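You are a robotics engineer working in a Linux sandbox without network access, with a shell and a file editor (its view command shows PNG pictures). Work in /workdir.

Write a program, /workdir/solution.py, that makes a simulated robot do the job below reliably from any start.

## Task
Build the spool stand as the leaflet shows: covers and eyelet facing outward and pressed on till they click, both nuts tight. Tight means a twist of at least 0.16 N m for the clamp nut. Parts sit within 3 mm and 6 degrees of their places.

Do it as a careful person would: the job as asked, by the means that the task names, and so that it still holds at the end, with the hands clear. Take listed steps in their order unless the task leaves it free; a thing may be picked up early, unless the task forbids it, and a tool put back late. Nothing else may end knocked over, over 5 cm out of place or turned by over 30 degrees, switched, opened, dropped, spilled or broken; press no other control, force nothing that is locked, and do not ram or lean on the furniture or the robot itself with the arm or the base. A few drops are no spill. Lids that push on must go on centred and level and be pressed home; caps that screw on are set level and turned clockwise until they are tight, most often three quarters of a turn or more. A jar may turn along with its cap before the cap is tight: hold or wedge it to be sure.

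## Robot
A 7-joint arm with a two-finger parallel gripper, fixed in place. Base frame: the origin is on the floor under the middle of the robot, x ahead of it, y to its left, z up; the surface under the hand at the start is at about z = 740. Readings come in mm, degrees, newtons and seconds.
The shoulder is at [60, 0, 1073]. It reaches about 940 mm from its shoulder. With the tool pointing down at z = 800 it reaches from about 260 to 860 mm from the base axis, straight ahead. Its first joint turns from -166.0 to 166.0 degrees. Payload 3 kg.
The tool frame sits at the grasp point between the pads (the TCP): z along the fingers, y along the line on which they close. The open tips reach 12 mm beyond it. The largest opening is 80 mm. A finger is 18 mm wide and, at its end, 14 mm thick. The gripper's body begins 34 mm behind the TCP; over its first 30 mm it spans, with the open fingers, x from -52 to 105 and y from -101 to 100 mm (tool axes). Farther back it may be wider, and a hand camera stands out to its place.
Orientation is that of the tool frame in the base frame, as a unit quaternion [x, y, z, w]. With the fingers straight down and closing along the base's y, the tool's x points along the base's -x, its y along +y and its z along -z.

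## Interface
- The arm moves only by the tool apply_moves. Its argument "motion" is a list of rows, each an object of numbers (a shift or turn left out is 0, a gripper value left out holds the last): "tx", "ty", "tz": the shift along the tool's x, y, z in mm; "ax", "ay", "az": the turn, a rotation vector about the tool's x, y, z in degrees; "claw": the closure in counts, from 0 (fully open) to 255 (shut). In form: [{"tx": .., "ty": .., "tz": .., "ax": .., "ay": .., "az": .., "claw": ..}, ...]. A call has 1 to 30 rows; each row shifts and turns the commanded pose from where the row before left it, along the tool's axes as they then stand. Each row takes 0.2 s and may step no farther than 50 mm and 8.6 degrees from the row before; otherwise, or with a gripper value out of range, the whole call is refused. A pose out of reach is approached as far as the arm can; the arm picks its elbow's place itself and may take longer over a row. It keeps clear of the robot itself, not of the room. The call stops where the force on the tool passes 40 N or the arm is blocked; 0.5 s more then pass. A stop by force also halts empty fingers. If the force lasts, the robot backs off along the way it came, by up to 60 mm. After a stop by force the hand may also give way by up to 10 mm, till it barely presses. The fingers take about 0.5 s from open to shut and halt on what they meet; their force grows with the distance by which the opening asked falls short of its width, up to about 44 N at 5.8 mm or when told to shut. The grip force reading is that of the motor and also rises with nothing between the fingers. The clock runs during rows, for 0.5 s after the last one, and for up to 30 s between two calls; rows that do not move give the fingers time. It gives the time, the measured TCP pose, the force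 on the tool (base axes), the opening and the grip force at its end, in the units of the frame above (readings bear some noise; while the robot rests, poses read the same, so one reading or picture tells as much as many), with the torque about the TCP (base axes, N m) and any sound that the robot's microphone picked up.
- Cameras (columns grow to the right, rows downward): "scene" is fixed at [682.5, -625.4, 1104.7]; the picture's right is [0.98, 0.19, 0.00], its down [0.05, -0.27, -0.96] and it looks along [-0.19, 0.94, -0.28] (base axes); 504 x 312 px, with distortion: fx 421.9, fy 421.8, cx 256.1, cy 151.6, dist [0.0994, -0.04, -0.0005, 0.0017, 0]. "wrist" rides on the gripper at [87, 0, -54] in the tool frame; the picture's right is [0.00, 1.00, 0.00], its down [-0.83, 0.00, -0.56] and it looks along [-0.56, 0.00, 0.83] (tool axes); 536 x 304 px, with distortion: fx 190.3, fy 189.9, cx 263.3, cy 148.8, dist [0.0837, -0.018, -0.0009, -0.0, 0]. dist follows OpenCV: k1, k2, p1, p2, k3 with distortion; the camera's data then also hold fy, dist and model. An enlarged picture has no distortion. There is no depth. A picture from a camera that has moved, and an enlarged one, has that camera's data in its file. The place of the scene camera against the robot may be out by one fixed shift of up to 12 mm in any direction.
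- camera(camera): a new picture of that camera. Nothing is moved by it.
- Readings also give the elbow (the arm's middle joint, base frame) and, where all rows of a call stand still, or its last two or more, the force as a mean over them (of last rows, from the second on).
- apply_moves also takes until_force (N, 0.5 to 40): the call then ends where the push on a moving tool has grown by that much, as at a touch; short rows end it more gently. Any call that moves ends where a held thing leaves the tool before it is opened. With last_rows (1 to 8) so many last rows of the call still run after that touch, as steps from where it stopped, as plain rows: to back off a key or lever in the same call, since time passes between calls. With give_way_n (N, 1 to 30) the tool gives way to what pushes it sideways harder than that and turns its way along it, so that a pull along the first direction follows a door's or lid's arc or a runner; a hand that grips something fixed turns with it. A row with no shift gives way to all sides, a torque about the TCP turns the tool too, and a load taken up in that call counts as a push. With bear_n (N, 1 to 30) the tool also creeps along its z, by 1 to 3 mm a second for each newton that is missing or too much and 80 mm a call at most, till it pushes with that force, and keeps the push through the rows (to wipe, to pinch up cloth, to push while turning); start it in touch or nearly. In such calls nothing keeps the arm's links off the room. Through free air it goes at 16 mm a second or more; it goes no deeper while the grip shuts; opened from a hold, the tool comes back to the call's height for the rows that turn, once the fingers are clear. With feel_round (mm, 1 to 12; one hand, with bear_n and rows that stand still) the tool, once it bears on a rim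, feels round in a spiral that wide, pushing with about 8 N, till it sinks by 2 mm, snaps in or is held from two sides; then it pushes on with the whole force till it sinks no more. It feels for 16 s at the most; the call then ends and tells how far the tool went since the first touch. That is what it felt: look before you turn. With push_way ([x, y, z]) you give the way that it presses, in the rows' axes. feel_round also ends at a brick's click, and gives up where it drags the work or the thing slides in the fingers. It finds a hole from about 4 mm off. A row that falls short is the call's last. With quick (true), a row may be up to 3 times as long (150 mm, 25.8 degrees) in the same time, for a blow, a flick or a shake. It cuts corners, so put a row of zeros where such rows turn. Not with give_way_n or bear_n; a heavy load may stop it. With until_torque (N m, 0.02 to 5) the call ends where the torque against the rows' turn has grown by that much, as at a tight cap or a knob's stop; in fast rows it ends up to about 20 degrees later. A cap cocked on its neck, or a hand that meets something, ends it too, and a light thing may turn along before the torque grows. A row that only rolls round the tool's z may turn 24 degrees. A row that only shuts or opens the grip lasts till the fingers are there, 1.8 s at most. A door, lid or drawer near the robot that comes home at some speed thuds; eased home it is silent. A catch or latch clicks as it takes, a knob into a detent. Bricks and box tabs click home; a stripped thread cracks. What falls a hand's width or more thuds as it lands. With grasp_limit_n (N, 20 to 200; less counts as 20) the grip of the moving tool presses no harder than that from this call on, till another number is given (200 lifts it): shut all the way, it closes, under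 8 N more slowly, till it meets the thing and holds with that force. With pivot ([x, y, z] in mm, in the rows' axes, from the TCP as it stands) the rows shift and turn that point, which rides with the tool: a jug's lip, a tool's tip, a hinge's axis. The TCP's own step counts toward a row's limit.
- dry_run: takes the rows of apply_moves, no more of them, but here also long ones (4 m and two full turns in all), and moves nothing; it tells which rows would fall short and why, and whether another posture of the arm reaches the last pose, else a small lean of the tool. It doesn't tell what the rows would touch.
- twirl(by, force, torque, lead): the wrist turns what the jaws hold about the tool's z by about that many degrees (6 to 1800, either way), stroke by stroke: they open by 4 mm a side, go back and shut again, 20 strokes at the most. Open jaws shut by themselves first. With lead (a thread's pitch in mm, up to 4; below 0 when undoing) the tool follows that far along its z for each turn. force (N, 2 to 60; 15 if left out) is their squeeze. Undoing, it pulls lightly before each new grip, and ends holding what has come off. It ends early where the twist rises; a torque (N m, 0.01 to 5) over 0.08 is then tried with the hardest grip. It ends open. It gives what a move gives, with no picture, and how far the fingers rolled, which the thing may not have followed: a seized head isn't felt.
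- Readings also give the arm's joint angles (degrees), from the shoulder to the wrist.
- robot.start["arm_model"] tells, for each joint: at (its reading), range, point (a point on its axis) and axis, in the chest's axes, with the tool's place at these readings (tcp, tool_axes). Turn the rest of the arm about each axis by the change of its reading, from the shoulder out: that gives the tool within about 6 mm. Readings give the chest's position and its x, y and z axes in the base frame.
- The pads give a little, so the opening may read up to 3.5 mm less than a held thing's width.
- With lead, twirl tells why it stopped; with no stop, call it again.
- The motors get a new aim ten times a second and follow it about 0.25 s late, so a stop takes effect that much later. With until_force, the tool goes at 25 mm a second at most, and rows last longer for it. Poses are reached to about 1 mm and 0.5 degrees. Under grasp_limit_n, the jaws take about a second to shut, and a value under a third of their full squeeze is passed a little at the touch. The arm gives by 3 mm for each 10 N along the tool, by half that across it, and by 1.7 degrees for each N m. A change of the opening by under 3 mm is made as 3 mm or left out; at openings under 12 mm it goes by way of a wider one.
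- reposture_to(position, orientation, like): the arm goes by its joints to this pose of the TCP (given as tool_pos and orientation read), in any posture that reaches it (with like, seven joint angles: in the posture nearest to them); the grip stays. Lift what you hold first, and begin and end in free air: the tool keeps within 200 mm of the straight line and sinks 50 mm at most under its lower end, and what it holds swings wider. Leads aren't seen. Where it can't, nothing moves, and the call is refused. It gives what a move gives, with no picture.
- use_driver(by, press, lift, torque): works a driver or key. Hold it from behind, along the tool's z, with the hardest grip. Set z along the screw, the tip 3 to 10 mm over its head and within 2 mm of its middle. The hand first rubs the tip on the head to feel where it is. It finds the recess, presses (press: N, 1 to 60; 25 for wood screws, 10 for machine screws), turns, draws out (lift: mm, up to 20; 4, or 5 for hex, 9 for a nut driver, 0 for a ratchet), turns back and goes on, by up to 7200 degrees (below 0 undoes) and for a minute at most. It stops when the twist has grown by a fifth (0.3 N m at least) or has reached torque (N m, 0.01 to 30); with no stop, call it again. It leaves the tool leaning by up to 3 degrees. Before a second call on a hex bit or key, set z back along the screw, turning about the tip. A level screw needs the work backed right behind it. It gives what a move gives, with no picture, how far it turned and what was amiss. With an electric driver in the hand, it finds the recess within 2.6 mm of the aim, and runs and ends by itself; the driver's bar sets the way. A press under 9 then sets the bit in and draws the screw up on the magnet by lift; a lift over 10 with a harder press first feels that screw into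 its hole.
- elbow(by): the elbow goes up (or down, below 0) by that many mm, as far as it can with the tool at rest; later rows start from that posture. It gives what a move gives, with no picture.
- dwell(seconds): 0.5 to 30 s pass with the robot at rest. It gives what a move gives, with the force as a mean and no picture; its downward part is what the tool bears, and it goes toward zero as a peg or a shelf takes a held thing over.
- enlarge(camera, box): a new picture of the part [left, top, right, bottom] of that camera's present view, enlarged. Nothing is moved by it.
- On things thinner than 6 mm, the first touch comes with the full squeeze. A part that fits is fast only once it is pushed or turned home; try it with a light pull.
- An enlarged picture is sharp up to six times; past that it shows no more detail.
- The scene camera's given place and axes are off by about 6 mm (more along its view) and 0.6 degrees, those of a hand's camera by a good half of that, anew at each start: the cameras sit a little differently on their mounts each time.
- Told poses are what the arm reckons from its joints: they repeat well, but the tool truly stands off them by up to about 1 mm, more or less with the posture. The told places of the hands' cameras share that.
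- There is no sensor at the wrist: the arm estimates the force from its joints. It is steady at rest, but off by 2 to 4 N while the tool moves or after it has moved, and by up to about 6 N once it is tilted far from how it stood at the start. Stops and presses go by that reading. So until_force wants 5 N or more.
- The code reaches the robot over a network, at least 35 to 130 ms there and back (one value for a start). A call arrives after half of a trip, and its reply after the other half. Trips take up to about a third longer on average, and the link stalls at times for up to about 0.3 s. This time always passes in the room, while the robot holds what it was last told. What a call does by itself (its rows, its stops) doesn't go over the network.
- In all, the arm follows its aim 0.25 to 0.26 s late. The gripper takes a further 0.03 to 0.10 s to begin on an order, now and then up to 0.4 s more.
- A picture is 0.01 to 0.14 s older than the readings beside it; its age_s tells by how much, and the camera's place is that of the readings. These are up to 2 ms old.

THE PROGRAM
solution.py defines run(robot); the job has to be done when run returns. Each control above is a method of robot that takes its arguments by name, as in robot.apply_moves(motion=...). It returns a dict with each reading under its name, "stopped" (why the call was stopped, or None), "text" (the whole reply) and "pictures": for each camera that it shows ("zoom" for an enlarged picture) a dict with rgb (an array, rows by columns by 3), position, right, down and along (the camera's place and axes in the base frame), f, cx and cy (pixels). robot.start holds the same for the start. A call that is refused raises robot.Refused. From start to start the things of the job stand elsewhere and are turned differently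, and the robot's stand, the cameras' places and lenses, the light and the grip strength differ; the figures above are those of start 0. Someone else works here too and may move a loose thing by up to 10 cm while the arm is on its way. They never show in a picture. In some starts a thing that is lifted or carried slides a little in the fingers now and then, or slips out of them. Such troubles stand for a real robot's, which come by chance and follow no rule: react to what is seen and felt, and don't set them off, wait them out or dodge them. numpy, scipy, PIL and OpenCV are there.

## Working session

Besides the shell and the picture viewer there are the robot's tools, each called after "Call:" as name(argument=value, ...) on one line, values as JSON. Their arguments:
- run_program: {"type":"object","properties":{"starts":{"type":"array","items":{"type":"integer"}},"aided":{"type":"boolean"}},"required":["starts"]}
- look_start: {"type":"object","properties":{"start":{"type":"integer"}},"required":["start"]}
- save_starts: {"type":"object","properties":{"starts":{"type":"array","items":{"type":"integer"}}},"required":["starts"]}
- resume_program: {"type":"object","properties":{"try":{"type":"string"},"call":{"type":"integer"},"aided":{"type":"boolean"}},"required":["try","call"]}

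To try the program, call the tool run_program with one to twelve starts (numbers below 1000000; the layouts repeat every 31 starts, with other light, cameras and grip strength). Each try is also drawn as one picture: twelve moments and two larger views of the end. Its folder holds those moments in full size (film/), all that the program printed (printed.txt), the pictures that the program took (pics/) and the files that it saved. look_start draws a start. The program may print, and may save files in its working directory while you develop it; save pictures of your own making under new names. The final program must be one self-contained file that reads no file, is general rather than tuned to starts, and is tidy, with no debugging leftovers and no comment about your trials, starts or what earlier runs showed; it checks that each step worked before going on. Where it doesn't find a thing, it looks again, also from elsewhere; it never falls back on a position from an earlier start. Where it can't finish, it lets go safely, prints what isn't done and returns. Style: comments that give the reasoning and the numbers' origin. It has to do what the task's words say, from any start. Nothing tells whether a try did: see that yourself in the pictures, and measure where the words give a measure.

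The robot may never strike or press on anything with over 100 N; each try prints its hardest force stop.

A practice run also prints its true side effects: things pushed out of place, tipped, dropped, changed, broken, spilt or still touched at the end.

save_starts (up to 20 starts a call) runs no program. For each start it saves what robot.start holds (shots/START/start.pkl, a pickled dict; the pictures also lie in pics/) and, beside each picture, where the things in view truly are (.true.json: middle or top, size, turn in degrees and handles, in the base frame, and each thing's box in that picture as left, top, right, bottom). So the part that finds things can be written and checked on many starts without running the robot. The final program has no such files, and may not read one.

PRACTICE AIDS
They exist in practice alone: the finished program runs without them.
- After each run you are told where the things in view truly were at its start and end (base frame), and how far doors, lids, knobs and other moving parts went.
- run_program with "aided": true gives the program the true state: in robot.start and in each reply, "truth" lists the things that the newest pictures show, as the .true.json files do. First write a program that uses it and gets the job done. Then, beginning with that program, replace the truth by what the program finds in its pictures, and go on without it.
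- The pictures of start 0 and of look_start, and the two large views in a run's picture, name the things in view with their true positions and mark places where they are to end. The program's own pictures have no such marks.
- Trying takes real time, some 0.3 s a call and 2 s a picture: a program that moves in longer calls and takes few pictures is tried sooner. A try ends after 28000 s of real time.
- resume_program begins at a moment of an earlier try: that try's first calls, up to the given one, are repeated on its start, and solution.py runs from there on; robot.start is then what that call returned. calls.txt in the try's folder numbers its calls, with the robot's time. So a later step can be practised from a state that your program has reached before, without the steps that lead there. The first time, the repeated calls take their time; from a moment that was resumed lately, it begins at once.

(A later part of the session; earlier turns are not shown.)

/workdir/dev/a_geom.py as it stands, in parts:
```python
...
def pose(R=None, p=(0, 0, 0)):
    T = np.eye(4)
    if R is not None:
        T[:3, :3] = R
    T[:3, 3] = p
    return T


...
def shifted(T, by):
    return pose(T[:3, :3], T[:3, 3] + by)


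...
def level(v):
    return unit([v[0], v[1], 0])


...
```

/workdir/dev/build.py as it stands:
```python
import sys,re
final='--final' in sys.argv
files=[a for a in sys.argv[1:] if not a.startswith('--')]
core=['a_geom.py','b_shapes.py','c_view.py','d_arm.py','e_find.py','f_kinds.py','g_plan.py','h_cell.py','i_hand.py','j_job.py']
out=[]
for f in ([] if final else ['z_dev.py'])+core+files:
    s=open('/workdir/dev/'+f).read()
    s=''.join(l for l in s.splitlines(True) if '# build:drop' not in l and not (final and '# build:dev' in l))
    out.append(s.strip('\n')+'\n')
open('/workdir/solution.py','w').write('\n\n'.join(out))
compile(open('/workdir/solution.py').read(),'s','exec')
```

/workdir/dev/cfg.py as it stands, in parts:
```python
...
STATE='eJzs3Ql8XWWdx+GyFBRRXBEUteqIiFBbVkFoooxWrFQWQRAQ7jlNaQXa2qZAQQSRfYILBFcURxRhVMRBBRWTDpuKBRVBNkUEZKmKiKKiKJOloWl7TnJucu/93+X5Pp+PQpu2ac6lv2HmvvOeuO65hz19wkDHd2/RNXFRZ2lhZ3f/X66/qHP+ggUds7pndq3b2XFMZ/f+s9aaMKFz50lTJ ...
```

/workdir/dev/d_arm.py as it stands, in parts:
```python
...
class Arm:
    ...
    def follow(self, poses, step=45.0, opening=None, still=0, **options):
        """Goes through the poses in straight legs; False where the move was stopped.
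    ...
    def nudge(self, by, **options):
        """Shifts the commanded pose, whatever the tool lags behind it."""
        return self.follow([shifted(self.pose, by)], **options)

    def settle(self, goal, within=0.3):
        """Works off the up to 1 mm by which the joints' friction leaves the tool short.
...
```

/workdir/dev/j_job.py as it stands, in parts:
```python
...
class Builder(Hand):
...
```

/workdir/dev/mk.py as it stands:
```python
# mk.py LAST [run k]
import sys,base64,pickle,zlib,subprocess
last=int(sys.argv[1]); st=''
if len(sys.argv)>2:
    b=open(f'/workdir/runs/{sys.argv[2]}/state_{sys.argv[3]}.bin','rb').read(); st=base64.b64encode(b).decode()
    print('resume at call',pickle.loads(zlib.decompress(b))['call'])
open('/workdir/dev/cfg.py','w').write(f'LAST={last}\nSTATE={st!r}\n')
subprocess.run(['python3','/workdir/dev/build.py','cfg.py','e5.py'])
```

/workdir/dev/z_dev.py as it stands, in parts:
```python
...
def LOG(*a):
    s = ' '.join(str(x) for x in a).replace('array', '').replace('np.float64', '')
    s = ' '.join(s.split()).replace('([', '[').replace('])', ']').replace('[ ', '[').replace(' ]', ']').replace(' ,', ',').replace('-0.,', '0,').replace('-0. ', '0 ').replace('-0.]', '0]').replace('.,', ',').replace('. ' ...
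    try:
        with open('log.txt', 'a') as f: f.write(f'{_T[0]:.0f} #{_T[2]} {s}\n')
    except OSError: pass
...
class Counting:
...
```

```bash
cd /workdir/runs; cat 012_start0/log.txt
```

```text
327 #212 STEP 2 bearing [1 1] 239
327 #212 plan bearing 10.3 w 21.8 tcp [0 5 14.5] z [0 -0.81 -0.59] cam 0.81 to ([708 -86 759] [0 1 0])
335 #215 locate bearing 0.99 [-1.3 -1.2 -1] [598.1 107.3 754] [0 0 1]
341 #221 grip -1.4 44.3 [-0.02 -0.29 -0.04] [-0.4 -0.2 0] [-2.3 3 0.3] [-10.4 40.8 33.1 126 -107.5 66.2 -28.6]
348 #225 inspect 0.88 0.99 [([0.17 0.09 0.16] [0 0 0]) ([0.96 0.1 -0.04] [0.2 4.5 0])]
348 #225 spot no longer suits
348 #225 plan bearing 14.0 w 21.8 tcp [0.1 4.8 14.1] z [0 -0.76 -0.65] cam -0.59 to ([705 -78 748] [0 0 1])
358 #227 inspect 1.0 1.0 [([-0.02 0.27 0.08] [0 -0.2 0]) ([-1.18 0.3 0.32] [0.2 -10.1 0])]
363 #230 feel True [-0.08 0.14 -5.68] [0 -0.1 0.4]
363 #230 put [0.05 -0.08 1.7] [0.3 0.2 -0.1] [-43.7 64.7 34.2 80.3 13.4 66.4 54.5]
367 #233 plan bearing 8.3 w 21.8 tcp [0 5 14.5] z [0 -0.81 -0.59] cam 0.81 to ([708 -86 759] [0 1 0])
371 #236 locate bearing 1.0 [0.5 -0.2 -0.8] [705.7 -78.7 750.4] [0 0 1]
378 #242 grip -1.7 44.2 [1.03 0.73 -1.64] [0.3 0 -0.2] [2.3 -1.6 1.4] [-43.6 67.3 34.2 76.5 15.6 70.7 53]
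386 #246 inspect 0.97 0.98 [([0.14 -0.01 0.2] [0 -0.1 0]) ([1.79 -0.05 -0.29] [0 4.7 0])]
390 #249 feel True [0.1 0.55 -5.03] [-0.3 -0.4 -0.1]
390 #249 put [-0.13 -0.54 1.06] [0.1 -0.3 0.2] [-64.9 74.4 58 94.5 -30.4 48.1 -89.3]
394 #252 plan bearing 0.2 w 21.8 tcp [0 6.5 7] z [0 -1 0] cam 0.0 to None
398 #255 locate bearing 1.0 [-0.8 -0.4 0.1] [706.8 -90.1 758.7] [0 1 0]
404 #261 grip -1.4 43.6 [0.05 -0.65 0.15] [0.1 -0.1 0.1] [-0.5 0 0.5] [-45.6 56.1 41.8 97.9 -49.8 46.3 -61.8]
410 #265 inspect 0.93 0.99 [([0.32 0.03 0.37] [0 0.3 0]) ([1.77 0.02 -0.5] [0 -2.4 0])]
410 #266 base 0.74 [0.07 0.25 -0.1] [0.06 0.09 -0.08] 740.39
410 #266 host 0.62 [0.53 0.05 0.19] [1 0.1 0.1]
415 #271 inspect 0.86 1.0 [([-0.09 0.05 -0.13] [0 -0.5 0]) ([1 0.04 -0.95] [0 -3.3 0])]
415 #272 base 0.74 [-0.16 -0.03 -0.19] [0.07 0.06 0.02] 740.2
415 #272 host 0.75 [-0.08 0.01 -0.21] [-0.2 -0.1 0.1]
421 #278 before [13.6 -0.12 0.72] [-0.32 0.25 0.26] [-21.5 51.5 51.2 112.3 -59.6 47.6 -60.4]
424 #279 feel True [-3.77 5.17 -1.14] [1.4 -2.1 2.8]
425 #281 inspect 0.97 0.99 [([0.04 -0.24 0.07] [0 0.2 0]) ([-0.91 -0.24 0.75] [0 1.4 0])]
425 #282 base 0.67 [0.26 -0.1 0.05] [0.02 0.02 -0.07] 740.25
425 #282 host 0.43 [0.01 -0.03 0.46] [1.8 -0.1 -0.2]
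425 #282 left 7.86 [-4.69 6.31 -1.09]
430 #286 STEP 3 bearing [1 -1] 340
430 #286 plan bearing 12.4 w 21.8 tcp [0 4 15.5] z [0 -0.59 -0.81] cam -0.59 to ([707 -80 759] [0 1 0])
438 #289 locate bearing 0.8 [-0.4 0 0.6] [363.1 364.7 754.8] [0 0 1]
444 #295 grip -1.1 44.1 [-0.36 -0.17 -0.13] [0.2 0 0.1] [0.9 -1 -2.4] [-20.2 52.6 43.8 141.2 -59.8 -2.8 -34.7]
452 #299 inspect 0.99 1.0 [([-0.3 0.02 -0.27] [0 0.4 0]) ([-1.85 0.04 0.18] [0.2 -0.1 0])]
458 #302 feel True [-0.37 0.12 -4.36] [0.6 0 -0.1]
458 #302 put [0.37 -0.11 0.37] [0 -0.1 0] [-56.6 67.9 45.4 90.4 10.6 52.4 62.7]
462 #305 plan bearing 1.2 w 21.8 tcp [0 6.5 7] z [0 -1 0] cam 0.0 to None
468 #308 locate bearing 0.95 [2.2 -0.1 -0.1] [708.8 -83.9 758.6] [0 1 0]
475 #314 grip -1.4 44.0 [-1.35 0.42 -0.67] [0.2 0.1 -0.3] [-0.8 -0.2 -0.6] [-50.1 60.7 48.9 97.1 -58.1 50.9 -56.1]
482 #318 inspect 0.53 0.78 [([-0.07 0.19 -0.09] [0 -0.1 0]) ([-1.56 0.87 0.23] [-0.2 -3.8 0.1])]
482 #319 base 0.82 [0.67 0.31 -0.28] [0.12 0.11 0.07] 739.96
482 #319 host 0.86 [0.23 0.1 -0.04] [-0.7 -0.1 -0.1]
488 #324 inspect 0.7 0.74 [([-0.07 -0.22 -0.12] [0 -0.1 0]) ([-6.3 -0.3 2.83] [0 -3.1 0])]
488 #325 base 0.83 [-0.13 -0.26 0.12] [0.04 0.04 -0.09] 740.09
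488 #325 host 0.84 [-0.03 0.04 -0.19] [-0.1 0 0]
493 #331 before [-14.28 -0.3 -1.06] [0.14 0.06 -0.09] [-18.9 33.7 39.8 131.8 -33.5 27.5 102.3]
497 #332 feel True [-3.17 4.61 0.4] [0.3 -2.4 -0.1]
497 #334 inspect 0.65 0.71 [([-0.01 0.07 -0.05] [0 -0.1 0]) ([-3.48 0.13 1.62] [0 -1.7 0])]
497 #335 base 0.88 [0.13 0.03 0.13] [0.04 0 0.01] 740.22
497 #335 host 0.4 [-0.23 -0.1 -0.59] [1.1 -0.2 0]
497 #335 left 8.4 [-4.79 6.88 0.55]
502 #339 STEP 4 bearing [-1 1] 411
502 #339 plan bearing 10.5 w 21.8 tcp [0 4 15.5] z [0 -0.59 -0.81] cam -0.59 to ([707 -80 759] [0 1 0])
512 #342 locate bearing 0.87 [-2.4 -0.2 1] [322.9 404.4 754.8] [-0.02 0 1]
519 #348 grip -1.4 43.9 [-0.48 -0.22 0.39] [0 0 0.2] [1.3 -0.5 -1.2] [-31 83.6 66.8 127.4 -60.9 50.9 -73]
530 #353 inspect 0.91 1.0 [([-0.5 0.03 -0.65] [0.1 0 -0.1]) ([-1.18 0.02 -0.78] [0.8 -0.3 0])]
535 #356 feel True [-0.4 0.76 -4.99] [-0.1 0.6 -0.2]
535 #356 put [0.43 -0.77 1.01] [0.1 0 -0.1] [-60.5 72 50.4 90.4 2.7 52 67.3]
538 #359 plan bearing 1.4 w 21.8 tcp [0 6.5 7] z [0 -1 0] cam 0.0 to None
546 #362 locate bearing 0.99 [0.9 1.8 0.2] [707.5 -82.6 758.8] [0 1 0]
551 #368 grip -1.1 44.0 [0.5 1 0.34] [0.1 -0.3 0] [-0.3 1.2 -0.3] [-53.8 64.6 54 97 -63.4 54.3 -56.1]
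557 #372 inspect 0.87 0.97 [([0.08 0.12 0.06] [0 -0.4 0]) ([1.25 0.1 -0.74] [0 -2.6 0])]
557 #373 base 0.81 [-1.06 0.29 -0.52] [-0.2 -0.2 0.29] 739.69
557 #373 host 0.87 [0.18 0.05 -0.42] [0.2 -0.1 0.1]
563 #378 inspect 0.64 0.76 [([-0.01 -0.14 0.03] [0 -0.1 0]) ([-8.73 -0.09 4.05] [0 -5.3 0])]
563 #379 base 0.82 [0.52 -0.36 0.2] [-0.08 -0.1 0.06] 739.89
563 #379 host 0.82 [-0.02 0.17 -0.13] [0.1 0 0.1]
568 #385 before [-14.59 0.31 -2.87] [0.02 -0.03 0.02] [-28.7 51.5 63.5 128.7 -75.6 54.7 -38.4]
571 #386 feel True [4.52 -4.87 -0.39] [1.3 -7 2.2]
571 #387 inspect 0.51 0.66 [([-0.05 0.03 -0.15] [0 0 0]) ([3.26 0.05 -1.9] [0 1.4 0])]
571 #388 base 0.77 [0.52 -2.32 0.08] [-0.03 -0.04 0.93] 739.97
571 #388 host 0.39 [0.25 0.23 0.19] [-1.8 -0.3 0.1]
571 #388 left 8.47 [4.22 -7.37 -2.33]
576 #392 STEP 5 bearing [-1 -1] 487
576 #392 plan bearing 15.1 w 21.8 tcp [0 -0.5 15.5] z [0 0.5 -0.87] cam 0.5 to ([178 458 748] [0 0 1])
588 #395 locate bearing 0.97 [0.2 -0.9 -0.5] [643.1 73.9 753.8] [0 0 1]
594 #401 grip -1.4 44.4 [0.14 0.02 0] [0 -0.1 -0.1] [0.7 -0.6 -0.1] [-39 58.9 46.3 98.4 -21.3 60.1 57.8]
602 #405 inspect 0.86 0.9 [([0.01 0.27 -0.08] [0 0 0]) ([0.98 0.47 -0.76] [-0.1 0.8 0])]
606 #408 feel True [-0.06 0.07 -4.06] [0.5 -0.1 0.2]
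606 #408 put [0.03 -0.04 0.06] [0.1 0.1 0] [6.5 49.8 51.8 136.8 -25.6 22.7 91.5]
610 #411 plan bearing 8.7 w 21.8 tcp [0 5 14.5] z [0 -0.81 -0.59] cam 0.81 to ([685 21 759] [0 1 0])
620 #414 locate bearing 1.0 [-1.7 -0.4 -1] [175.9 457.1 750.3] [0 0 1]
626 #420 grip -1.7 43.9 [0.63 -0.41 -1.42] [0.1 0.2 0] [-2.1 1.1 2.9] [52.1 46.2 41.1 122.4 -80.3 85.3 -14.9]
633 #424 inspect 0.69 0.98 [([-0.07 -0.04 -0.04] [0 0 0]) ([1.97 0 0.2] [0 -2.7 0])]
638 #427 feel True [-0.68 0.16 -4.62] [-0.9 -0.3 0.3]
638 #427 put [0.74 -0.12 0.6] [0 -0.1 -0.2] [-43 68.9 50.6 83 -24.9 69.7 -119.8]
641 #430 plan bearing 0.3 w 21.8 tcp [0 6.5 7] z [0 -1 0] cam -0.0 to None
649 #433 locate bearing 0.94 [1 0.1 0.1] [688.6 17.7 758.8] [0 1 0]
654 #439 grip -1.4 44.2 [-0.47 0.2 -0.31] [0 0.3 0] [-0.6 0.6 0.4] [-6.5 41.8 7.8 106.6 -9.5 32.3 60.6]
660 #443 inspect 0.89 0.94 [([-0.22 0.44 -0.27] [0 -0.4 0]) ([-1.11 0.56 0.24] [0 -1.4 0])]
660 #444 base 0.7 [0.89 -0.16 0.13] [-0.08 -0.08 0.05] 740.1
660 #444 host 0.72 [-0.03 -0.12 1.58] [3 0.1 -0.1]
666 #449 inspect 0.89 0.86 [([-0.02 0.45 -0.07] [0 0 0]) ([0.27 0.58 -0.31] [0 -1 0.1])]
666 #450 base 0.71 [-0.09 0.34 0.32] [-0.06 0.08 -0.1] 740.42
666 #450 host 0.68 [0.03 -0.04 0.11] [0.7 0.2 0]
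671 #456 before [13.92 -0.04 -1.05] [0.01 0.21 0.34] [24.9 33.6 10.8 117.8 -15.5 30 101.2]
674 #457 feel True [2.73 -3.68 -0.44] [-1.9 0.2 -0.4]
674 #458 inspect 0.86 0.93 [([-0.02 -0.09 -0.09] [0 0 0]) ([0.87 -0.09 -0.89] [0 -2.7 0])]
674 #459 base 0.72 [-0.31 -0.19 0.17] [-0.05 0.03 -0.02] 740.59
674 #459 host 0.38 [0.03 -0.07 0.82] [0.9 0.1 0]
674 #459 left 5.92 [3.25 -4.94 -0.55]
680 #463 STEP 6 cover [1] 593
680 #463 plan cover 19.4 w 35.3 tcp [-42 17.6 13.5] z [0 0 -1] cam 0.0 to ([709 214 748] [0 0 1])
690 #466 locate cover 0.61 [-0.6 -0.5 0.4] [713 108.4 760.7] [0 0 1]
697 #472 grip -0.6 43.9 [-0.65 -0.64 0.13] [0.1 0 0.5] [-0.1 0.1 0.6] [1.3 41.9 11 105.9 -13.5 33.5 59.2]
707 #477 inspect 0.81 0.84 [([0.09 0.48 0.1] [0 0 -0.4]) ([0.2 0.54 0.05] [0.2 0 -0.4])]
712 #480 feel True [-0.44 -0.38 -5.12] [-0.2 -0.2 0]
712 #480 put [0.46 0.5 1.17] [-0.1 0.1 -0.2] [-15.2 67.1 44.1 77.4 -50.7 56.1 -146.8]
715 #483 plan cover 15.1 w 48.4 tcp [-32.8 22.5 14.5] z [0 -0.74 -0.67] cam 0.74 to ([698 7 748] [0 1 0])
729 #487 locate cover 0.89 [0.5 0 0.5] [712.5 197.4 752.2] [0 0 1]
736 #493 grip -1.1 43.9 [0.45 -0.31 -0.44] [-0.4 -0.2 -0.1] [0.9 -1.1 0.4] [-13.4 62.3 27.3 80.8 32 49.8 61.1]
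748 #498 inspect 0.89 0.91 [([0.32 0.19 0.29] [0.1 0.2 -0.1]) ([0.4 0.31 0.26] [0.2 0.3 0])]
753 #501 feel True [0.09 -0.26 -4.37] [-0.6 -0.3 0.7]
753 #501 put [-0.06 0.16 0.46] [-0.1 -0.1 -0.1] [-57.6 59.9 50.3 125.2 -6.3 -0.6 -75.1]
757 #504 plan cover 0.2 w 48.4 tcp [32.8 27 2.5] z [0 -1 0] cam -0.0 to None
761 #507 locate cover 0.19 [1.5 0.9 0.2] [696.9 5.5 765.8] [0 1 0]
765 #515 seed cover [681 24] 0.53 ([697.4 5.4 766.6] [0 1 0])
765 #516 seed cover [619 210] 0.11 ([626.5 241.8 743.6] [0 0 -1])
770 #523 seed cover [612 215] 0.32 ([622.6 232.7 750.8] [-0.02 0.3 0.95])
770 #524 seed cover [635 -113] 0.05 ([617.1 -142.8 745.2] [0 0 1])
777 #531 seed cover [635 257] 0.15 ([623.9 238.6 742.3] [0 0 -1])
777 #532 seed cover [576 193] 0.05 ([601 207.3 745.1] [0 0 1])
777 #533 seed cover [635 450] 0.44 ([664.2 458.3 742.9] [0 0 -1])
786 #540 seed cover [353 652] 0.07 ([347 637 754] [0 0 1])
786 #541 seed cover [706 394] 0.39 ([719.6 410.7 744.1] [0 0 1])
795 #548 seed cover [698 6] 0.87 ([698.6 7.5 767.9] [0 1 0])
795 #548 plan cover 10.0 w 48.4 tcp [32.8 26.5 11.5] z [0 -0.54 -0.84] cam -0.54 to ([672 207 748] [0 1 0])
809 #552 locate cover 0.13 [-0.6 -1.3 1.1] [351.4 477.7 760.2] [0 0 1]
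816 #560 seed cover [363 468] 0.85 ([351.5 478.4 759.7] [0.01 0.04 1])
816 #561 seed cover [579 377] 0.06 ([568.3 362.5 751.2] [0 0 1])
816 #562 seed cover [705 395] 0.4 ([722.6 411.3 740.8] [0 0 1])
816 #562 plan cover 9.6 w 48.4 tcp [32.8 26.5 11.5] z [0 -0.54 -0.84] cam -0.51 to ([672 207 748] [0 1 0])
831 #565 locate cover 0.18 [0.2 -0.5 0.6] [351.6 477.9 760.3] [0 0 1]
839 #573 seed cover [362 469] 0.88 ([351.3 478.5 759.6] [0.01 0.04 1])
839 #574 seed cover [705 395] 0.4 ([719 411.7 743.4] [0 0 1])
839 #574 plan cover 9.6 w 48.4 tcp [32.8 26.5 11.5] z [0 -0.54 -0.84] cam -0.51 to ([672 207 748] [0 1 0])
853 #577 locate cover 0.18 [0.3 -0.7 0.7] [351.7 477.8 760.3] [0 0 1]
860 #585 seed cover [362 469] 0.86 ([351.7 478.6 757.1] [0 0.04 -1])
860 #586 seed cover [706 394] 0.41 ([721 410.4 743.2] [0 0 1])
860 #586 plan cover 8.3 w 48.4 tcp [-32.8 27 -4.5] z [0 -0.54 0.84] cam -0.51 to ([678 208 748] [0 1 0])
875 #589 locate cover 0.1 [0.1 -0.6 0.5] [351.7 477.9 757.6] [0 0 -1]
882 #597 seed cover [352 479] 0.86 ([351.6 478.6 757.1] [0 0.07 -1])
882 #598 seed cover [705 395] 0.42 ([722.1 410.4 742.5] [0 0 1])
882 #598 plan cover 8.0 w 48.4 tcp [-32.8 27.5 -4] z [0 -0.59 0.81] cam -0.53 to ([680 201 748] [0 1 0])
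896 #601 locate cover 0.19 [0.1 -0.7 0.6] [351.7 477.9 757.7] [0 0 -1]
904 #609 seed cover [362 469] 0.86 ([351.7 478.5 757.1] [0 0.04 -1])
904 #610 seed cover [705 395] 0.37 ([723.9 405.3 742.9] [0 0 -1])
904 #610 plan cover 8.3 w 48.4 tcp [-32.8 27 -4.5] z [0 -0.54 0.84] cam -0.51 to ([678 208 748] [0 1 0])
918 #613 locate cover 0.1 [0 -0.5 0.6] [351.7 478 757.7] [0 0 -1]
925 #621 seed cover [357 474] 0.87 ([351.7 478.5 759.6] [0.01 0.03 1])
925 #622 seed cover [580 376] 0.05 ([571.4 357.2 752.6] [0 0 1])
925 #623 seed cover [705 395] 0.41 ([714 414.3 742.9] [0 0 -1])
925 #623 Traceback (most recent call last): File "solution.py" line 1721 in run f(*a) ~^^^^ File "solution.py" line 1661 in cover self.insert(("cover" s) KIND["cover"] ("rail" s) pose(p=(0 12.4 13.25)) -Z 4.75) ~~~~~~~~~~~^^^^^^^^^^^^^^^^^^^^^^^^^^^^^^^^^^^^^^^^^^^^^^^^^^^^^^^^^^^^^^^^^^^^^^^^^^^^^^ File "solution.py" line 1607 in insert part = self.fetch(kind np.(goals)) File "solution.py" line 1572 in fetch raise Setback(f"no good hold on the {kind.name}") <run_path>.Setback: no good hold on the cover
```

View /workdir/runs/012_start0/film.png

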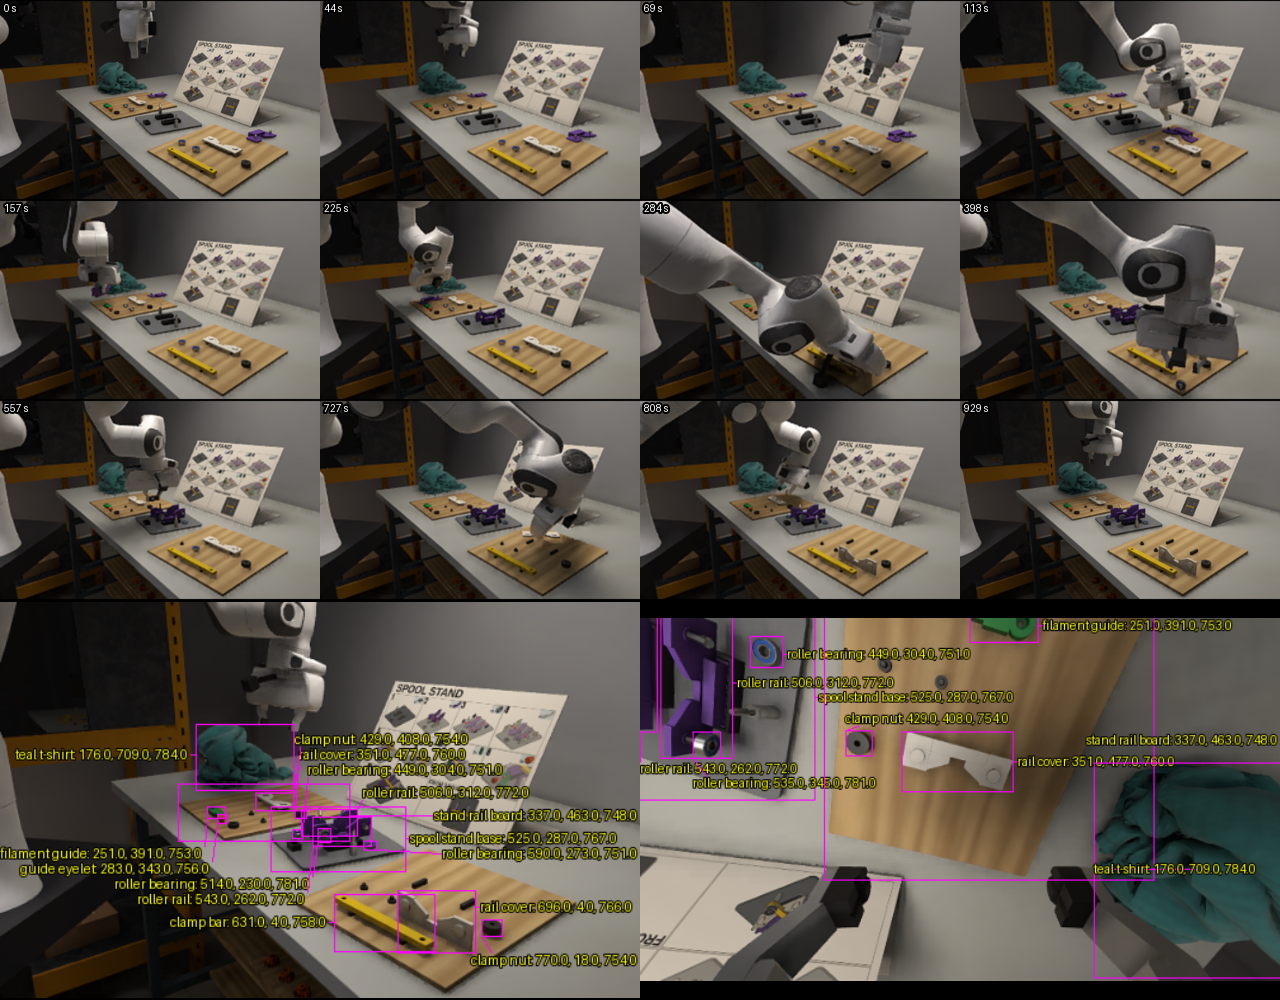

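```bash
cd /workdir/runs/012_start0; ls pics | grep png | head -40 | tr '\n' ' '; head -5 calls.txt; grep -n "enlarge" calls.txt | sed -n '40,70p' | cut -c1-150; cat ../../mont.py
```

```text
251_zoom.png 261_zoom.png 264_zoom.png 273_zoom.png 284_zoom.png 293_zoom.png 304_zoom.png 305_zoom.png 310_zoom.png 311_zoom.png 321_zoom.png 322_zoom.png 329_zoom.png 340_zoom.png 350_zoom.png 360_zoom.png 361_zoom.png 366_zoom.png 367_zoom.png 377_zoom.png 378_zoom.png 385_zoom.png 397_zoom.png 406_zoom.png 417_zoom.png 418_zoom.png 423_zoom.png 424_zoom.png 432_zoom.png 433_zoom.png 441_zoom.png 451_zoom.png 461_zoom.png 471_zoom.png 480_zoom.png 491_zoom.png 492_zoom.png 497_zoom.png 498_zoom.png 506_zoom.png 1 2.6 s apply_moves
2 2.7 s enlarge
3 5.6 s apply_moves
4 5.7 s enlarge
5 8.5 s apply_moves
88:88 148.8 s enlarge
99:99 165.3 s enlarge
100:100 165.6 s enlarge
105:105 170.9 s enlarge
106:106 171.1 s enlarge
114:114 181.4 s enlarge
115:115 181.6 s enlarge
122:122 195.9 s enlarge
132:132 211.9 s enlarge
141:141 227.6 s enlarge
151:151 241.0 s enlarge
153:153 249.4 s enlarge
162:162 264.5 s enlarge
172:172 278.4 s enlarge
181:181 292.7 s enlarge
191:191 305.0 s enlarge
192:192 305.2 s enlarge
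197:197 310.5 s enlarge
198:198 310.7 s enlarge
206:206 321.1 s enlarge
207:207 321.3 s enlarge
215:215 334.9 s enlarge
225:225 347.6 s enlarge
227:227 358.1 s enlarge
236:236 371.6 s enlarge
246:246 385.8 s enlarge
255:255 397.8 s enlarge
265:265 409.7 s enlarge
266:266 409.9 s enlarge
271:271 415.3 s enlarge
272:272 415.5 s enlarge
import sys,glob
from PIL import Image, ImageDraw
def mont(fs,cols=3,out='/workdir/pics/a.png',scale=1):
    ims=[Image.open(f).convert('RGB') for f in fs]
    ims=[i.resize((int(i.width*scale),int(i.height*scale)),Image.LANCZOS) if scale!=1 else i for i in ims]
    w=max(i.width for i in ims);h=max(i.height for i in ims)
    W=Image.new('RGB',(w*cols,h*((len(ims)+cols-1)//cols)))
    for k,(i,f) in enumerate(zip(ims,fs)):
        ImageDraw.Draw(i).text((2,2),f.split('/')[-1][:-4],fill=(255,255,0))
        W.paste(i,((k%cols)*w,(k//cols)*h))
    W.save(out)
if __name__=='__main__':
    cols=int(sys.argv[1]); sc=float(sys.argv[2]); mont(sys.argv[3:],cols,scale=sc)
```

```bash
cd /workdir/runs/012_start0/pics; python3 ../../../mont.py 3 1 304_zoom.png 305_zoom.png 310_zoom.png 311_zoom.png 321_zoom.png 322_zoom.png 366_zoom.png 377_zoom.png 378_zoom.png 497_zoom.png 506_zoom.png 507_zoom.png
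```

```text
(no output)
```

View /workdir/pics/a.png

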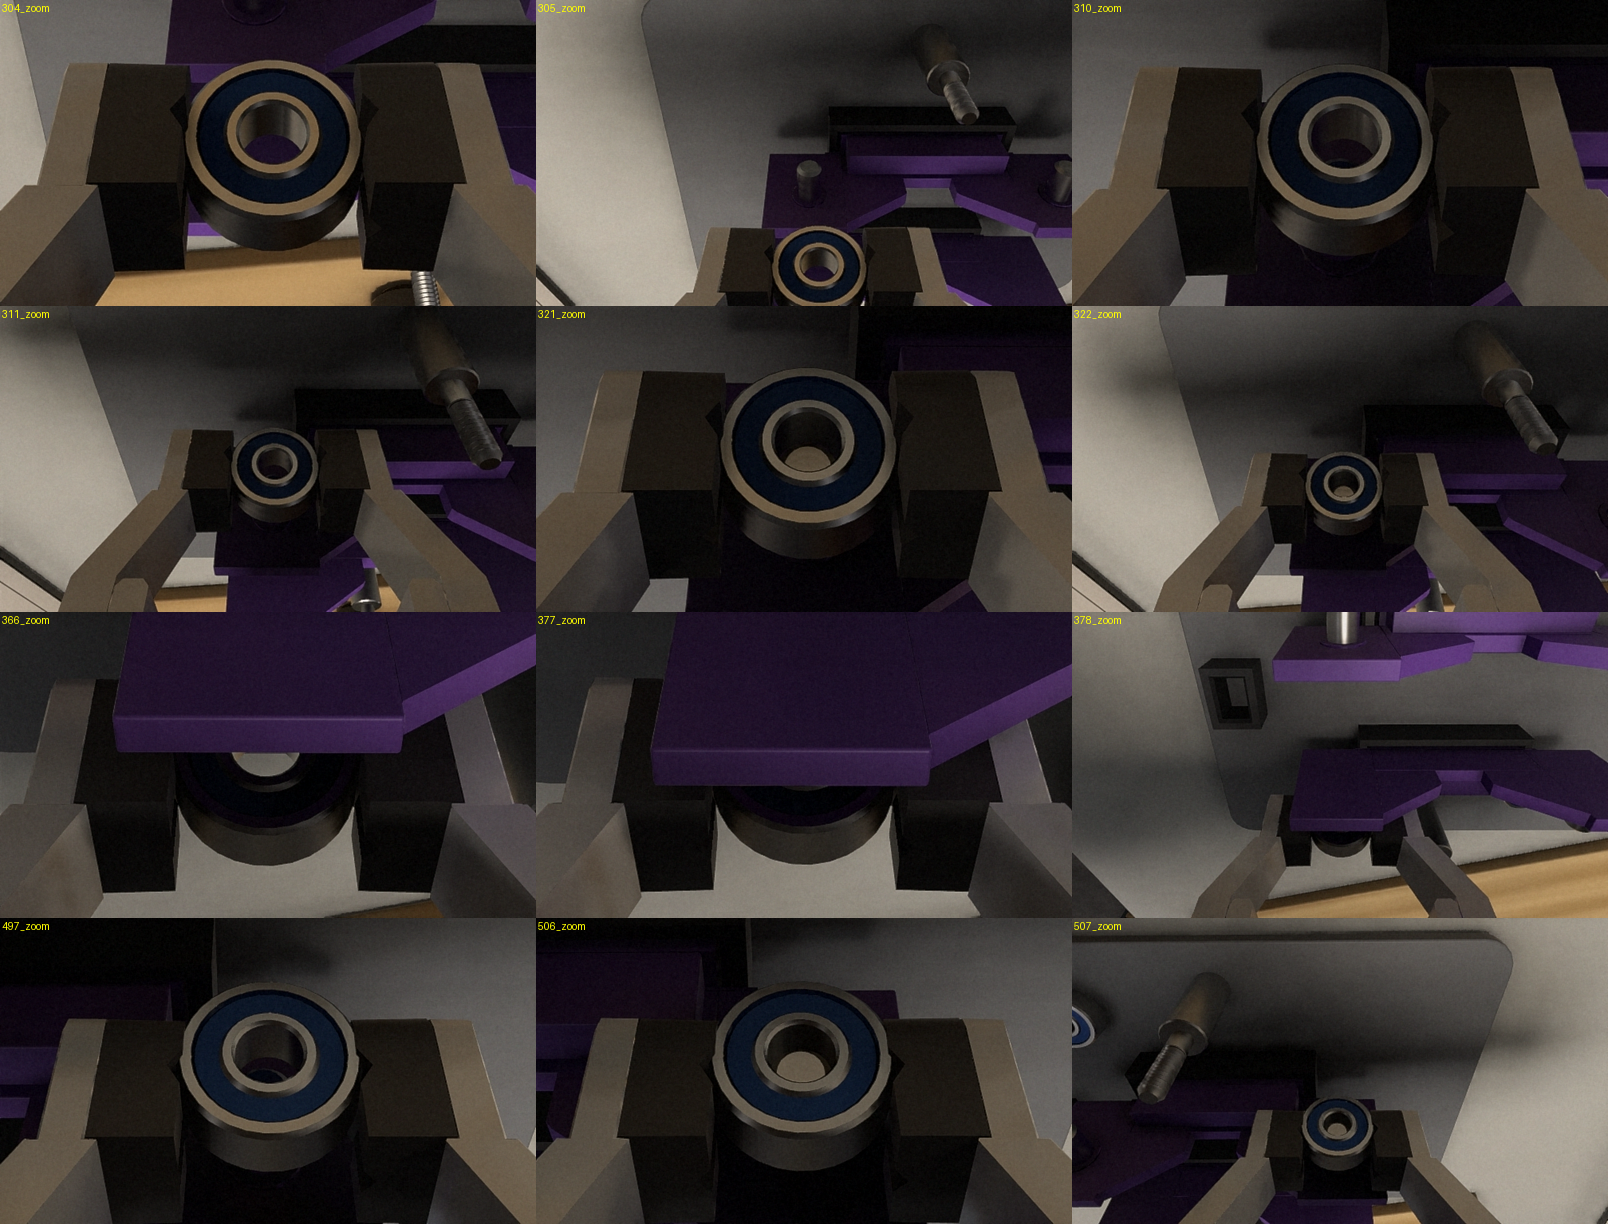

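```bash
cd /workdir/dev; cat > x1.py <<'E'
def tr(r,names):
    return [(t['name'],t.get('middle'),t.get('turn', t.get('turned'))) for t in r.get('truth',[]) if any(n in t['name'] for n in names)]
def run(robot):
    robot=Counting(robot)
    S=pickle.loads(zlib.decompress(base64.b64decode(STATE))); start=S['start']
    robot.start={**start,**{k:v for k,v in robot.start.items() if k!='pictures'}}
    c=Builder(robot); arm=c.arm
    LOG(str(robot.start.get('truth'))[:1500])
    x=arm.pose[:3,0]; way=-level(x); p0=arm.pose.copy()
    for dz in (1.2,0.0,2.2):
        arm.follow([shifted(p0,dz*Z-3*way)]); arm.settle(shifted(p0,dz*Z))
        for k in range(12):
            arm.nudge(way*1.2,still=3)
            d=arm.place-p0[:3,3]
            r=robot.enlarge(camera='wrist',box=[200,120,330,194])
            LOG(dz,k,round(d@way,2),round(d@np.cross(Z,way),2),round(d[2],2),'F',round(arm.force@way,1),round(arm.force@np.cross(Z,way),1),arm.force[2],arm.torque, [t for t in tr(r,['rail','bear']) if np.linalg.norm(np.array(t[1])-arm.place)<55])
            if arm.force@way<-8: break
        arm.follow([shifted(arm.pose,-(d@way+3)*way)],step=2)
E
python3 mk.py 8 011_start0 2; python3 build.py cfg.py x1.py
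```

```text
resume at call 211
```

Call:
resume_program(try="012_start0", call=278, aided=true)

```text
start 0: the program crashed; ended at 426 s after 6 calls; force stops 0; side effects: stand bearing2 is still touched; picture: runs/013_start0/film.png
truly, at the start (base frame, mm): spool stand base middle [524.0, 289.0, 767.0], turned -55.0 degrees; roller rail middle [425.0, 604.0, 756.0], turned 61.0 degrees; roller bearing middle [363.0, 364.0, 755.0], turned -46.0 degrees; roller bearing middle [325.0, 404.0, 755.0], turned -46.0 degrees; roller rail middle [833.0, 216.0, 754.0], turned -130.0 degrees; roller bearing middle [598.0, 108.0, 755.0], turned -38.0 degrees; roller bearing middle [642.0, 74.0, 755.0], turned -38.0 degrees; clamp bar middle [631.0, 3.0, 758.0], turned -38.0 degrees; filament guide middle [251.0, 391.0, 753.0], turned 44.0 degrees; rail cover middle [351.0, 477.0, 760.0], turned -46.0 degrees; clamp nut middle [429.0, 408.0, 754.0], turned -157.0 degrees; rail cover middle [712.0, 108.0, 760.0], turned -38.0 degrees; clamp nut middle [770.0, 17.0, 754.0], turned 28.0 degrees; guide eyelet middle [283.0, 343.0, 756.0], turned 71.0 degrees; stand clamp board middle [700.0, 92.0, 748.0], turned -38.0 degrees
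truly, at the end (base frame, mm): spool stand base middle [524.0, 289.0, 767.0], turned -55.0 degrees; roller rail middle [506.0, 314.0, 772.0], turned -145.0 degrees; roller bearing middle [363.0, 364.0, 755.0], turned -46.0 degrees; roller bearing middle [325.0, 404.0, 755.0], turned -46.0 degrees; roller rail middle [541.0, 264.0, 772.0], turned 35.0 degrees; roller bearing middle [583.0, 278.0, 783.0], turned 28.0 degrees; roller bearing middle [642.0, 74.0, 755.0], turned -38.0 degrees; clamp bar middle [631.0, 3.0, 758.0], turned -38.0 degrees; filament guide middle [251.0, 391.0, 753.0], turned 44.0 degrees; rail cover middle [351.0, 477.0, 760.0], turned -46.0 degrees; clamp nut middle [429.0, 408.0, 754.0], turned -157.0 degrees; rail cover middle [712.0, 108.0, 760.0], turned -38.0 degrees; clamp nut middle [770.0, 17.0, 754.0], turned 28.0 degrees; guide eyelet middle [283.0, 343.0, 756.0], turned 71.0 degrees; stand clamp board middle [700.0, 92.0, 748.0], turned -38.0 degrees; spool stand leaflet middle [720.0, 512.0, 873.0], turned -41.0 degrees
Traceback (most recent call last):
  File "solution.py", line 1712, in run
    LOG(dz,k,round(d@way,2),round(d@np.cross(Z,way),2),round(d[2],2),'F',round(arm.force@way,1),round(arm.force@np.cross(Z,way),1),arm.force[2],arm.torque, [t for t in tr(r,['rail','bear']) if np.linalg.norm(np.array(t[1])-arm.place)<55])
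                                                                                                                                                                                                                ~~~~~~~~~~~~~~^~~~~~~~~~
TypeError: unsupported operand type(s) for -: 'NoneType' and 'float'
```

```bash
cd /workdir/runs; cat 013_start0/log.txt
```

```text
421 #0 [{'name': 'spool stand base' 'centre': [524.0 289.0 767.0] 'size': [170.0 200.0 54.0] 'yaw': -55.0 'tilt': 0 'foot_top_z': [740.0 794.0]} {'name': 'roller rail' 'centre': [506.0 314.0 772.0] 'size': [114.0 48.0 18.0] 'yaw': -145.0 'tilt': 90 'foot_top_z': [748.0 796.0]} {'name': 'roller bearing' 'centre': [363.0 364.0 755.0] 'size': [22.0 22.0 7.0] 'yaw': -46.0 'tilt': 0 'foot_top_z': [752.0 759.0]} {'name': 'roller bearing' 'centre': [325.0 404.0 755.0] 'size': [22.0 22.0 7.0] 'yaw': -46.0 'tilt': 0 'foot_top_z': [752.0 759.0]} {'name': 'roller rail' 'centre': [541.0 264.0 772.0] 'size': [114.0 48.0 18.0] 'yaw': 35.0 'tilt': 90 'foot_top_z': [748.0 796.0]} {'name': 'roller bearing' 'centre': [583.0 277.0 782.0] 'size': [22.0 22.0 7.0] 'yaw': 28.0 'tilt': 88 'foot_top_z': [768.0 795.0]} {'name': 'roller bearing' 'centre': [642.0 74.0 755.0] 'size': [22.0 22.0 7.0] 'yaw': -38.0 'tilt': 0 'foot_top_z': [752.0 759.0]} {'name': 'clamp bar' 'centre': [631.0 3.0 758.0] 'size': [158.0 16.0 8.0] 'yaw': -38.0 'tilt': 0 'foot_top_z': [754.0 762.0]} {'name': 'filament guide' 'centre': [251.0 391.0 753.0] 'size': [24.0 57.0 10.0] 'yaw': 44.0 'tilt': 0 'foot_top_z': [748.0 758.0]} {'name': 'rail cover' 'centre': [351.0 477.0 760.0] 'size': [114.0 36.0 8.0] 'yaw': -46.0 'tilt': 0 'foot_top_z': [756.0 764.0]} {'name': 'clamp nut' 'centre': [429.0 408.0 754.0] 'size': [24.0 24.0
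```

```bash
cd /workdir/dev; sed -i "s/t.get('middle'),t.get('turn', t.get('turned'))/t['centre'],t['tilt']/; /str(robot.start.get('truth'))/d; s/(t\['name'\],/(t['name'][7:11],/" x1.py; python3 build.py cfg.py x1.py
```

```text
(no output)
```

Call:
resume_program(try="012_start0", call=278, aided=true)

```text
start 0: the program ran to its end; ended at 483 s after 76 calls; force stops 0; side effects: stand bearing2 is still touched; picture: runs/014_start0/film.png
truly, at the start (base frame, mm): spool stand base middle [524.0, 289.0, 767.0], turned -55.0 degrees; roller rail middle [425.0, 604.0, 756.0], turned 61.0 degrees; roller bearing middle [363.0, 364.0, 755.0], turned -46.0 degrees; roller bearing middle [325.0, 404.0, 755.0], turned -46.0 degrees; roller rail middle [833.0, 216.0, 754.0], turned -130.0 degrees; roller bearing middle [598.0, 108.0, 755.0], turned -38.0 degrees; roller bearing middle [642.0, 74.0, 755.0], turned -38.0 degrees; clamp bar middle [631.0, 3.0, 758.0], turned -38.0 degrees; filament guide middle [251.0, 391.0, 753.0], turned 44.0 degrees; rail cover middle [351.0, 477.0, 760.0], turned -46.0 degrees; clamp nut middle [429.0, 408.0, 754.0], turned -157.0 degrees; rail cover middle [712.0, 108.0, 760.0], turned -38.0 degrees; clamp nut middle [770.0, 17.0, 754.0], turned 28.0 degrees; guide eyelet middle [283.0, 343.0, 756.0], turned 71.0 degrees; stand clamp board middle [700.0, 92.0, 748.0], turned -38.0 degrees
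truly, at the end (base frame, mm): spool stand base middle [528.0, 283.0, 767.0], turned -57.0 degrees; roller rail middle [511.0, 310.0, 772.0], turned -147.0 degrees; roller bearing middle [363.0, 364.0, 755.0], turned -46.0 degrees; roller bearing middle [325.0, 404.0, 755.0], turned -46.0 degrees; roller rail middle [544.0, 260.0, 775.0], turned 33.0 degrees; roller bearing middle [583.0, 277.0, 784.0], turned 36.0 degrees; roller bearing middle [642.0, 74.0, 755.0], turned -38.0 degrees; clamp bar middle [631.0, 3.0, 758.0], turned -38.0 degrees; filament guide middle [251.0, 391.0, 753.0], turned 44.0 degrees; rail cover middle [351.0, 477.0, 760.0], turned -46.0 degrees; clamp nut middle [429.0, 408.0, 754.0], turned -157.0 degrees; rail cover middle [712.0, 108.0, 760.0], turned -38.0 degrees; clamp nut middle [770.0, 17.0, 754.0], turned 28.0 degrees; guide eyelet middle [283.0, 343.0, 756.0], turned 71.0 degrees; stand clamp board middle [700.0, 92.0, 748.0], turned -38.0 degrees; spool stand leaflet middle [720.0, 512.0, 873.0], turned -41.0 degrees
```

```bash
cd /workdir/runs; cat 014_start0/log.txt
```

```text
428 #9 1.2 0 0.99 -0.33 1.2 F -0.1 0.9 -0.9 [0.15 -0.24 0.1] [('rail' [541.0 264.0 772.0] 90) ('bear' [583.0 278.0 783.0] 88)]
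429 #11 1.2 1 2.24 -0.12 1.0 F -0.2 1.0 -1.3 [0.09 -0.18 0.01] [('rail' [541.0 264.0 772.0] 90) ('bear' [582.0 279.0 783.0] 88)]
431 #13 1.2 2 3.42 -0.71 1.2 F -0.6 1.0 -1.1 [0.13 -0.15 0.01] [('rail' [541.0 265.0 772.0] 88) ('bear' [582.0 280.0 783.0] 88)]
432 #15 1.2 3 4.6 -0.08 0.9 F -1.3 1.1 -1.4 [0.15 -0.13 0] [('rail' [541.0 265.0 772.0] 88) ('bear' [581.0 281.0 783.0] 88)]
434 #17 1.2 4 5.54 -0.49 0.8 F -1.3 1.1 -1.5 [0.05 -0.17 0] [('rail' [541.0 265.0 772.0] 88) ('bear' [580.0 282.0 783.0] 88)]
436 #19 1.2 5 6.74 0.0 0.9 F -1.4 1.2 -1.0 [0.14 -0.14 -0.01] [('rail' [541.0 264.0 772.0] 88) ('bear' [579.0 283.0 783.0] 88)]
437 #21 1.2 6 7.98 -0.51 0.7 F -1.4 1.1 -0.9 [0.1 -0.12 0] [('rail' [541.0 265.0 772.0] 89) ('bear' [579.0 284.0 783.0] 88)]
438 #23 1.2 7 9.22 0.21 0.9 F -1.6 0.7 -0.5 [0.13 -0.01 -0.01] [('rail' [541.0 265.0 772.0] 88) ('bear' [578.0 285.0 783.0] 88)]
440 #25 1.2 8 10.23 -0.27 0.7 F -1.2 0.6 -0.6 [0.1 -0.03 0.04] [('rail' [541.0 265.0 772.0] 89) ('bear' [578.0 286.0 782.0] 88)]
442 #27 1.2 9 11.4 0.01 0.5 F -1.2 0.2 -1.2 [0.11 -0.1 0.03] [('rail' [541.0 264.0 772.0] 89) ('bear' [577.0 287.0 782.0] 88)]
443 #29 1.2 10 12.31 -0.27 0.7 F -2.4 1.5 -0.8 [0.15 -0.15 -0.05] [('rail' [541.0 265.0 773.0] 87) ('bear' [576.0 288.0 783.0] 88)]
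445 #31 1.2 11 12.54 0.06 0.9 F -5.8 0.7 -1.0 [0.16 -0.11 -0.12] [('rail' [541.0 265.0 773.0] 86) ('bear' [576.0 288.0 783.0] 88)]
454 #41 0.0 0 1.26 -0.65 -0.3 F -0.7 0.2 -1.1 [0.1 -0.06 0.01] [('rail' [542.0 264.0 772.0] 92) ('bear' [583.0 279.0 782.0] 88)]
456 #43 0.0 1 2.55 -0.21 -0.1 F -0.6 0.0 0.2 [0.01 -0.1 0.08] [('rail' [541.0 264.0 772.0] 91) ('bear' [582.0 279.0 782.0] 88)]
457 #45 0.0 2 3.4 -0.57 0.2 F -0.7 0.5 -0.1 [0.04 -0.07 0.04] [('rail' [541.0 264.0 772.0] 90) ('bear' [582.0 280.0 782.0] 88)]
459 #47 0.0 3 4.73 -0.41 0.2 F -2.2 -0.3 2.2 [0.11 -0.14 0.05] [('rail' [541.0 264.0 772.0] 90) ('bear' [581.0 281.0 782.0] 88)]
460 #49 0.0 4 6.01 -0.34 0.2 F -2.2 -0.0 2.5 [0.15 -0.12 0.06] [('rail' [541.0 264.0 772.0] 90) ('bear' [580.0 282.0 782.0] 88)]
462 #51 0.0 5 7.02 -0.81 -0.1 F -2.2 0.5 2.3 [0.1 -0.12 0.1] [('rail' [542.0 264.0 773.0] 90) ('bear' [580.0 283.0 782.0] 88)]
463 #53 0.0 6 7.92 -0.59 0.1 F -2.7 -0.2 2.7 [0.13 -0.09 0.02] [('rail' [541.0 265.0 773.0] 90) ('bear' [579.0 284.0 782.0] 88)]
465 #55 0.0 7 9.65 -0.22 0.2 F -2.3 -0.2 3.1 [0.16 0 0.04] [('rail' [541.0 265.0 773.0] 89) ('bear' [578.0 285.0 782.0] 88)]
466 #57 0.0 8 10.57 -1.0 -0.2 F -1.9 0.4 2.5 [0.12 -0.11 0.01] [('rail' [542.0 265.0 773.0] 90) ('bear' [578.0 286.0 782.0] 88)]
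468 #59 0.0 9 11.92 -0.48 0.1 F -2.4 -0.0 3.0 [0.13 -0.15 -0.04] [('rail' [541.0 265.0 773.0] 88) ('bear' [577.0 287.0 782.0] 88)]
469 #61 0.0 10 12.37 -0.19 0.2 F -3.2 -0.3 2.8 [0.06 -0.13 -0.11] [('rail' [541.0 265.0 773.0] 88) ('bear' [576.0 287.0 782.0] 88)]
471 #63 0.0 11 12.67 -0.28 0.5 F -4.8 0.1 3.0 [0.05 -0.18 -0.08] [('rail' [541.0 265.0 773.0] 87) ('bear' [576.0 288.0 782.0] 88)]
480 #73 2.2 0 -0.92 -0.08 2.3 F -6.8 1.0 0.6 [-0.03 -0.19 -0.04] [('rail' [544.0 260.0 775.0] 83) ('bear' [583.0 277.0 784.0] 92)]
482 #75 2.2 1 0.14 0.02 2.5 F -9.2 0.5 1.7 [-0.01 -0.25 -0.03] [('rail' [544.0 260.0 775.0] 81) ('bear' [583.0 278.0 784.0] 90)]
```

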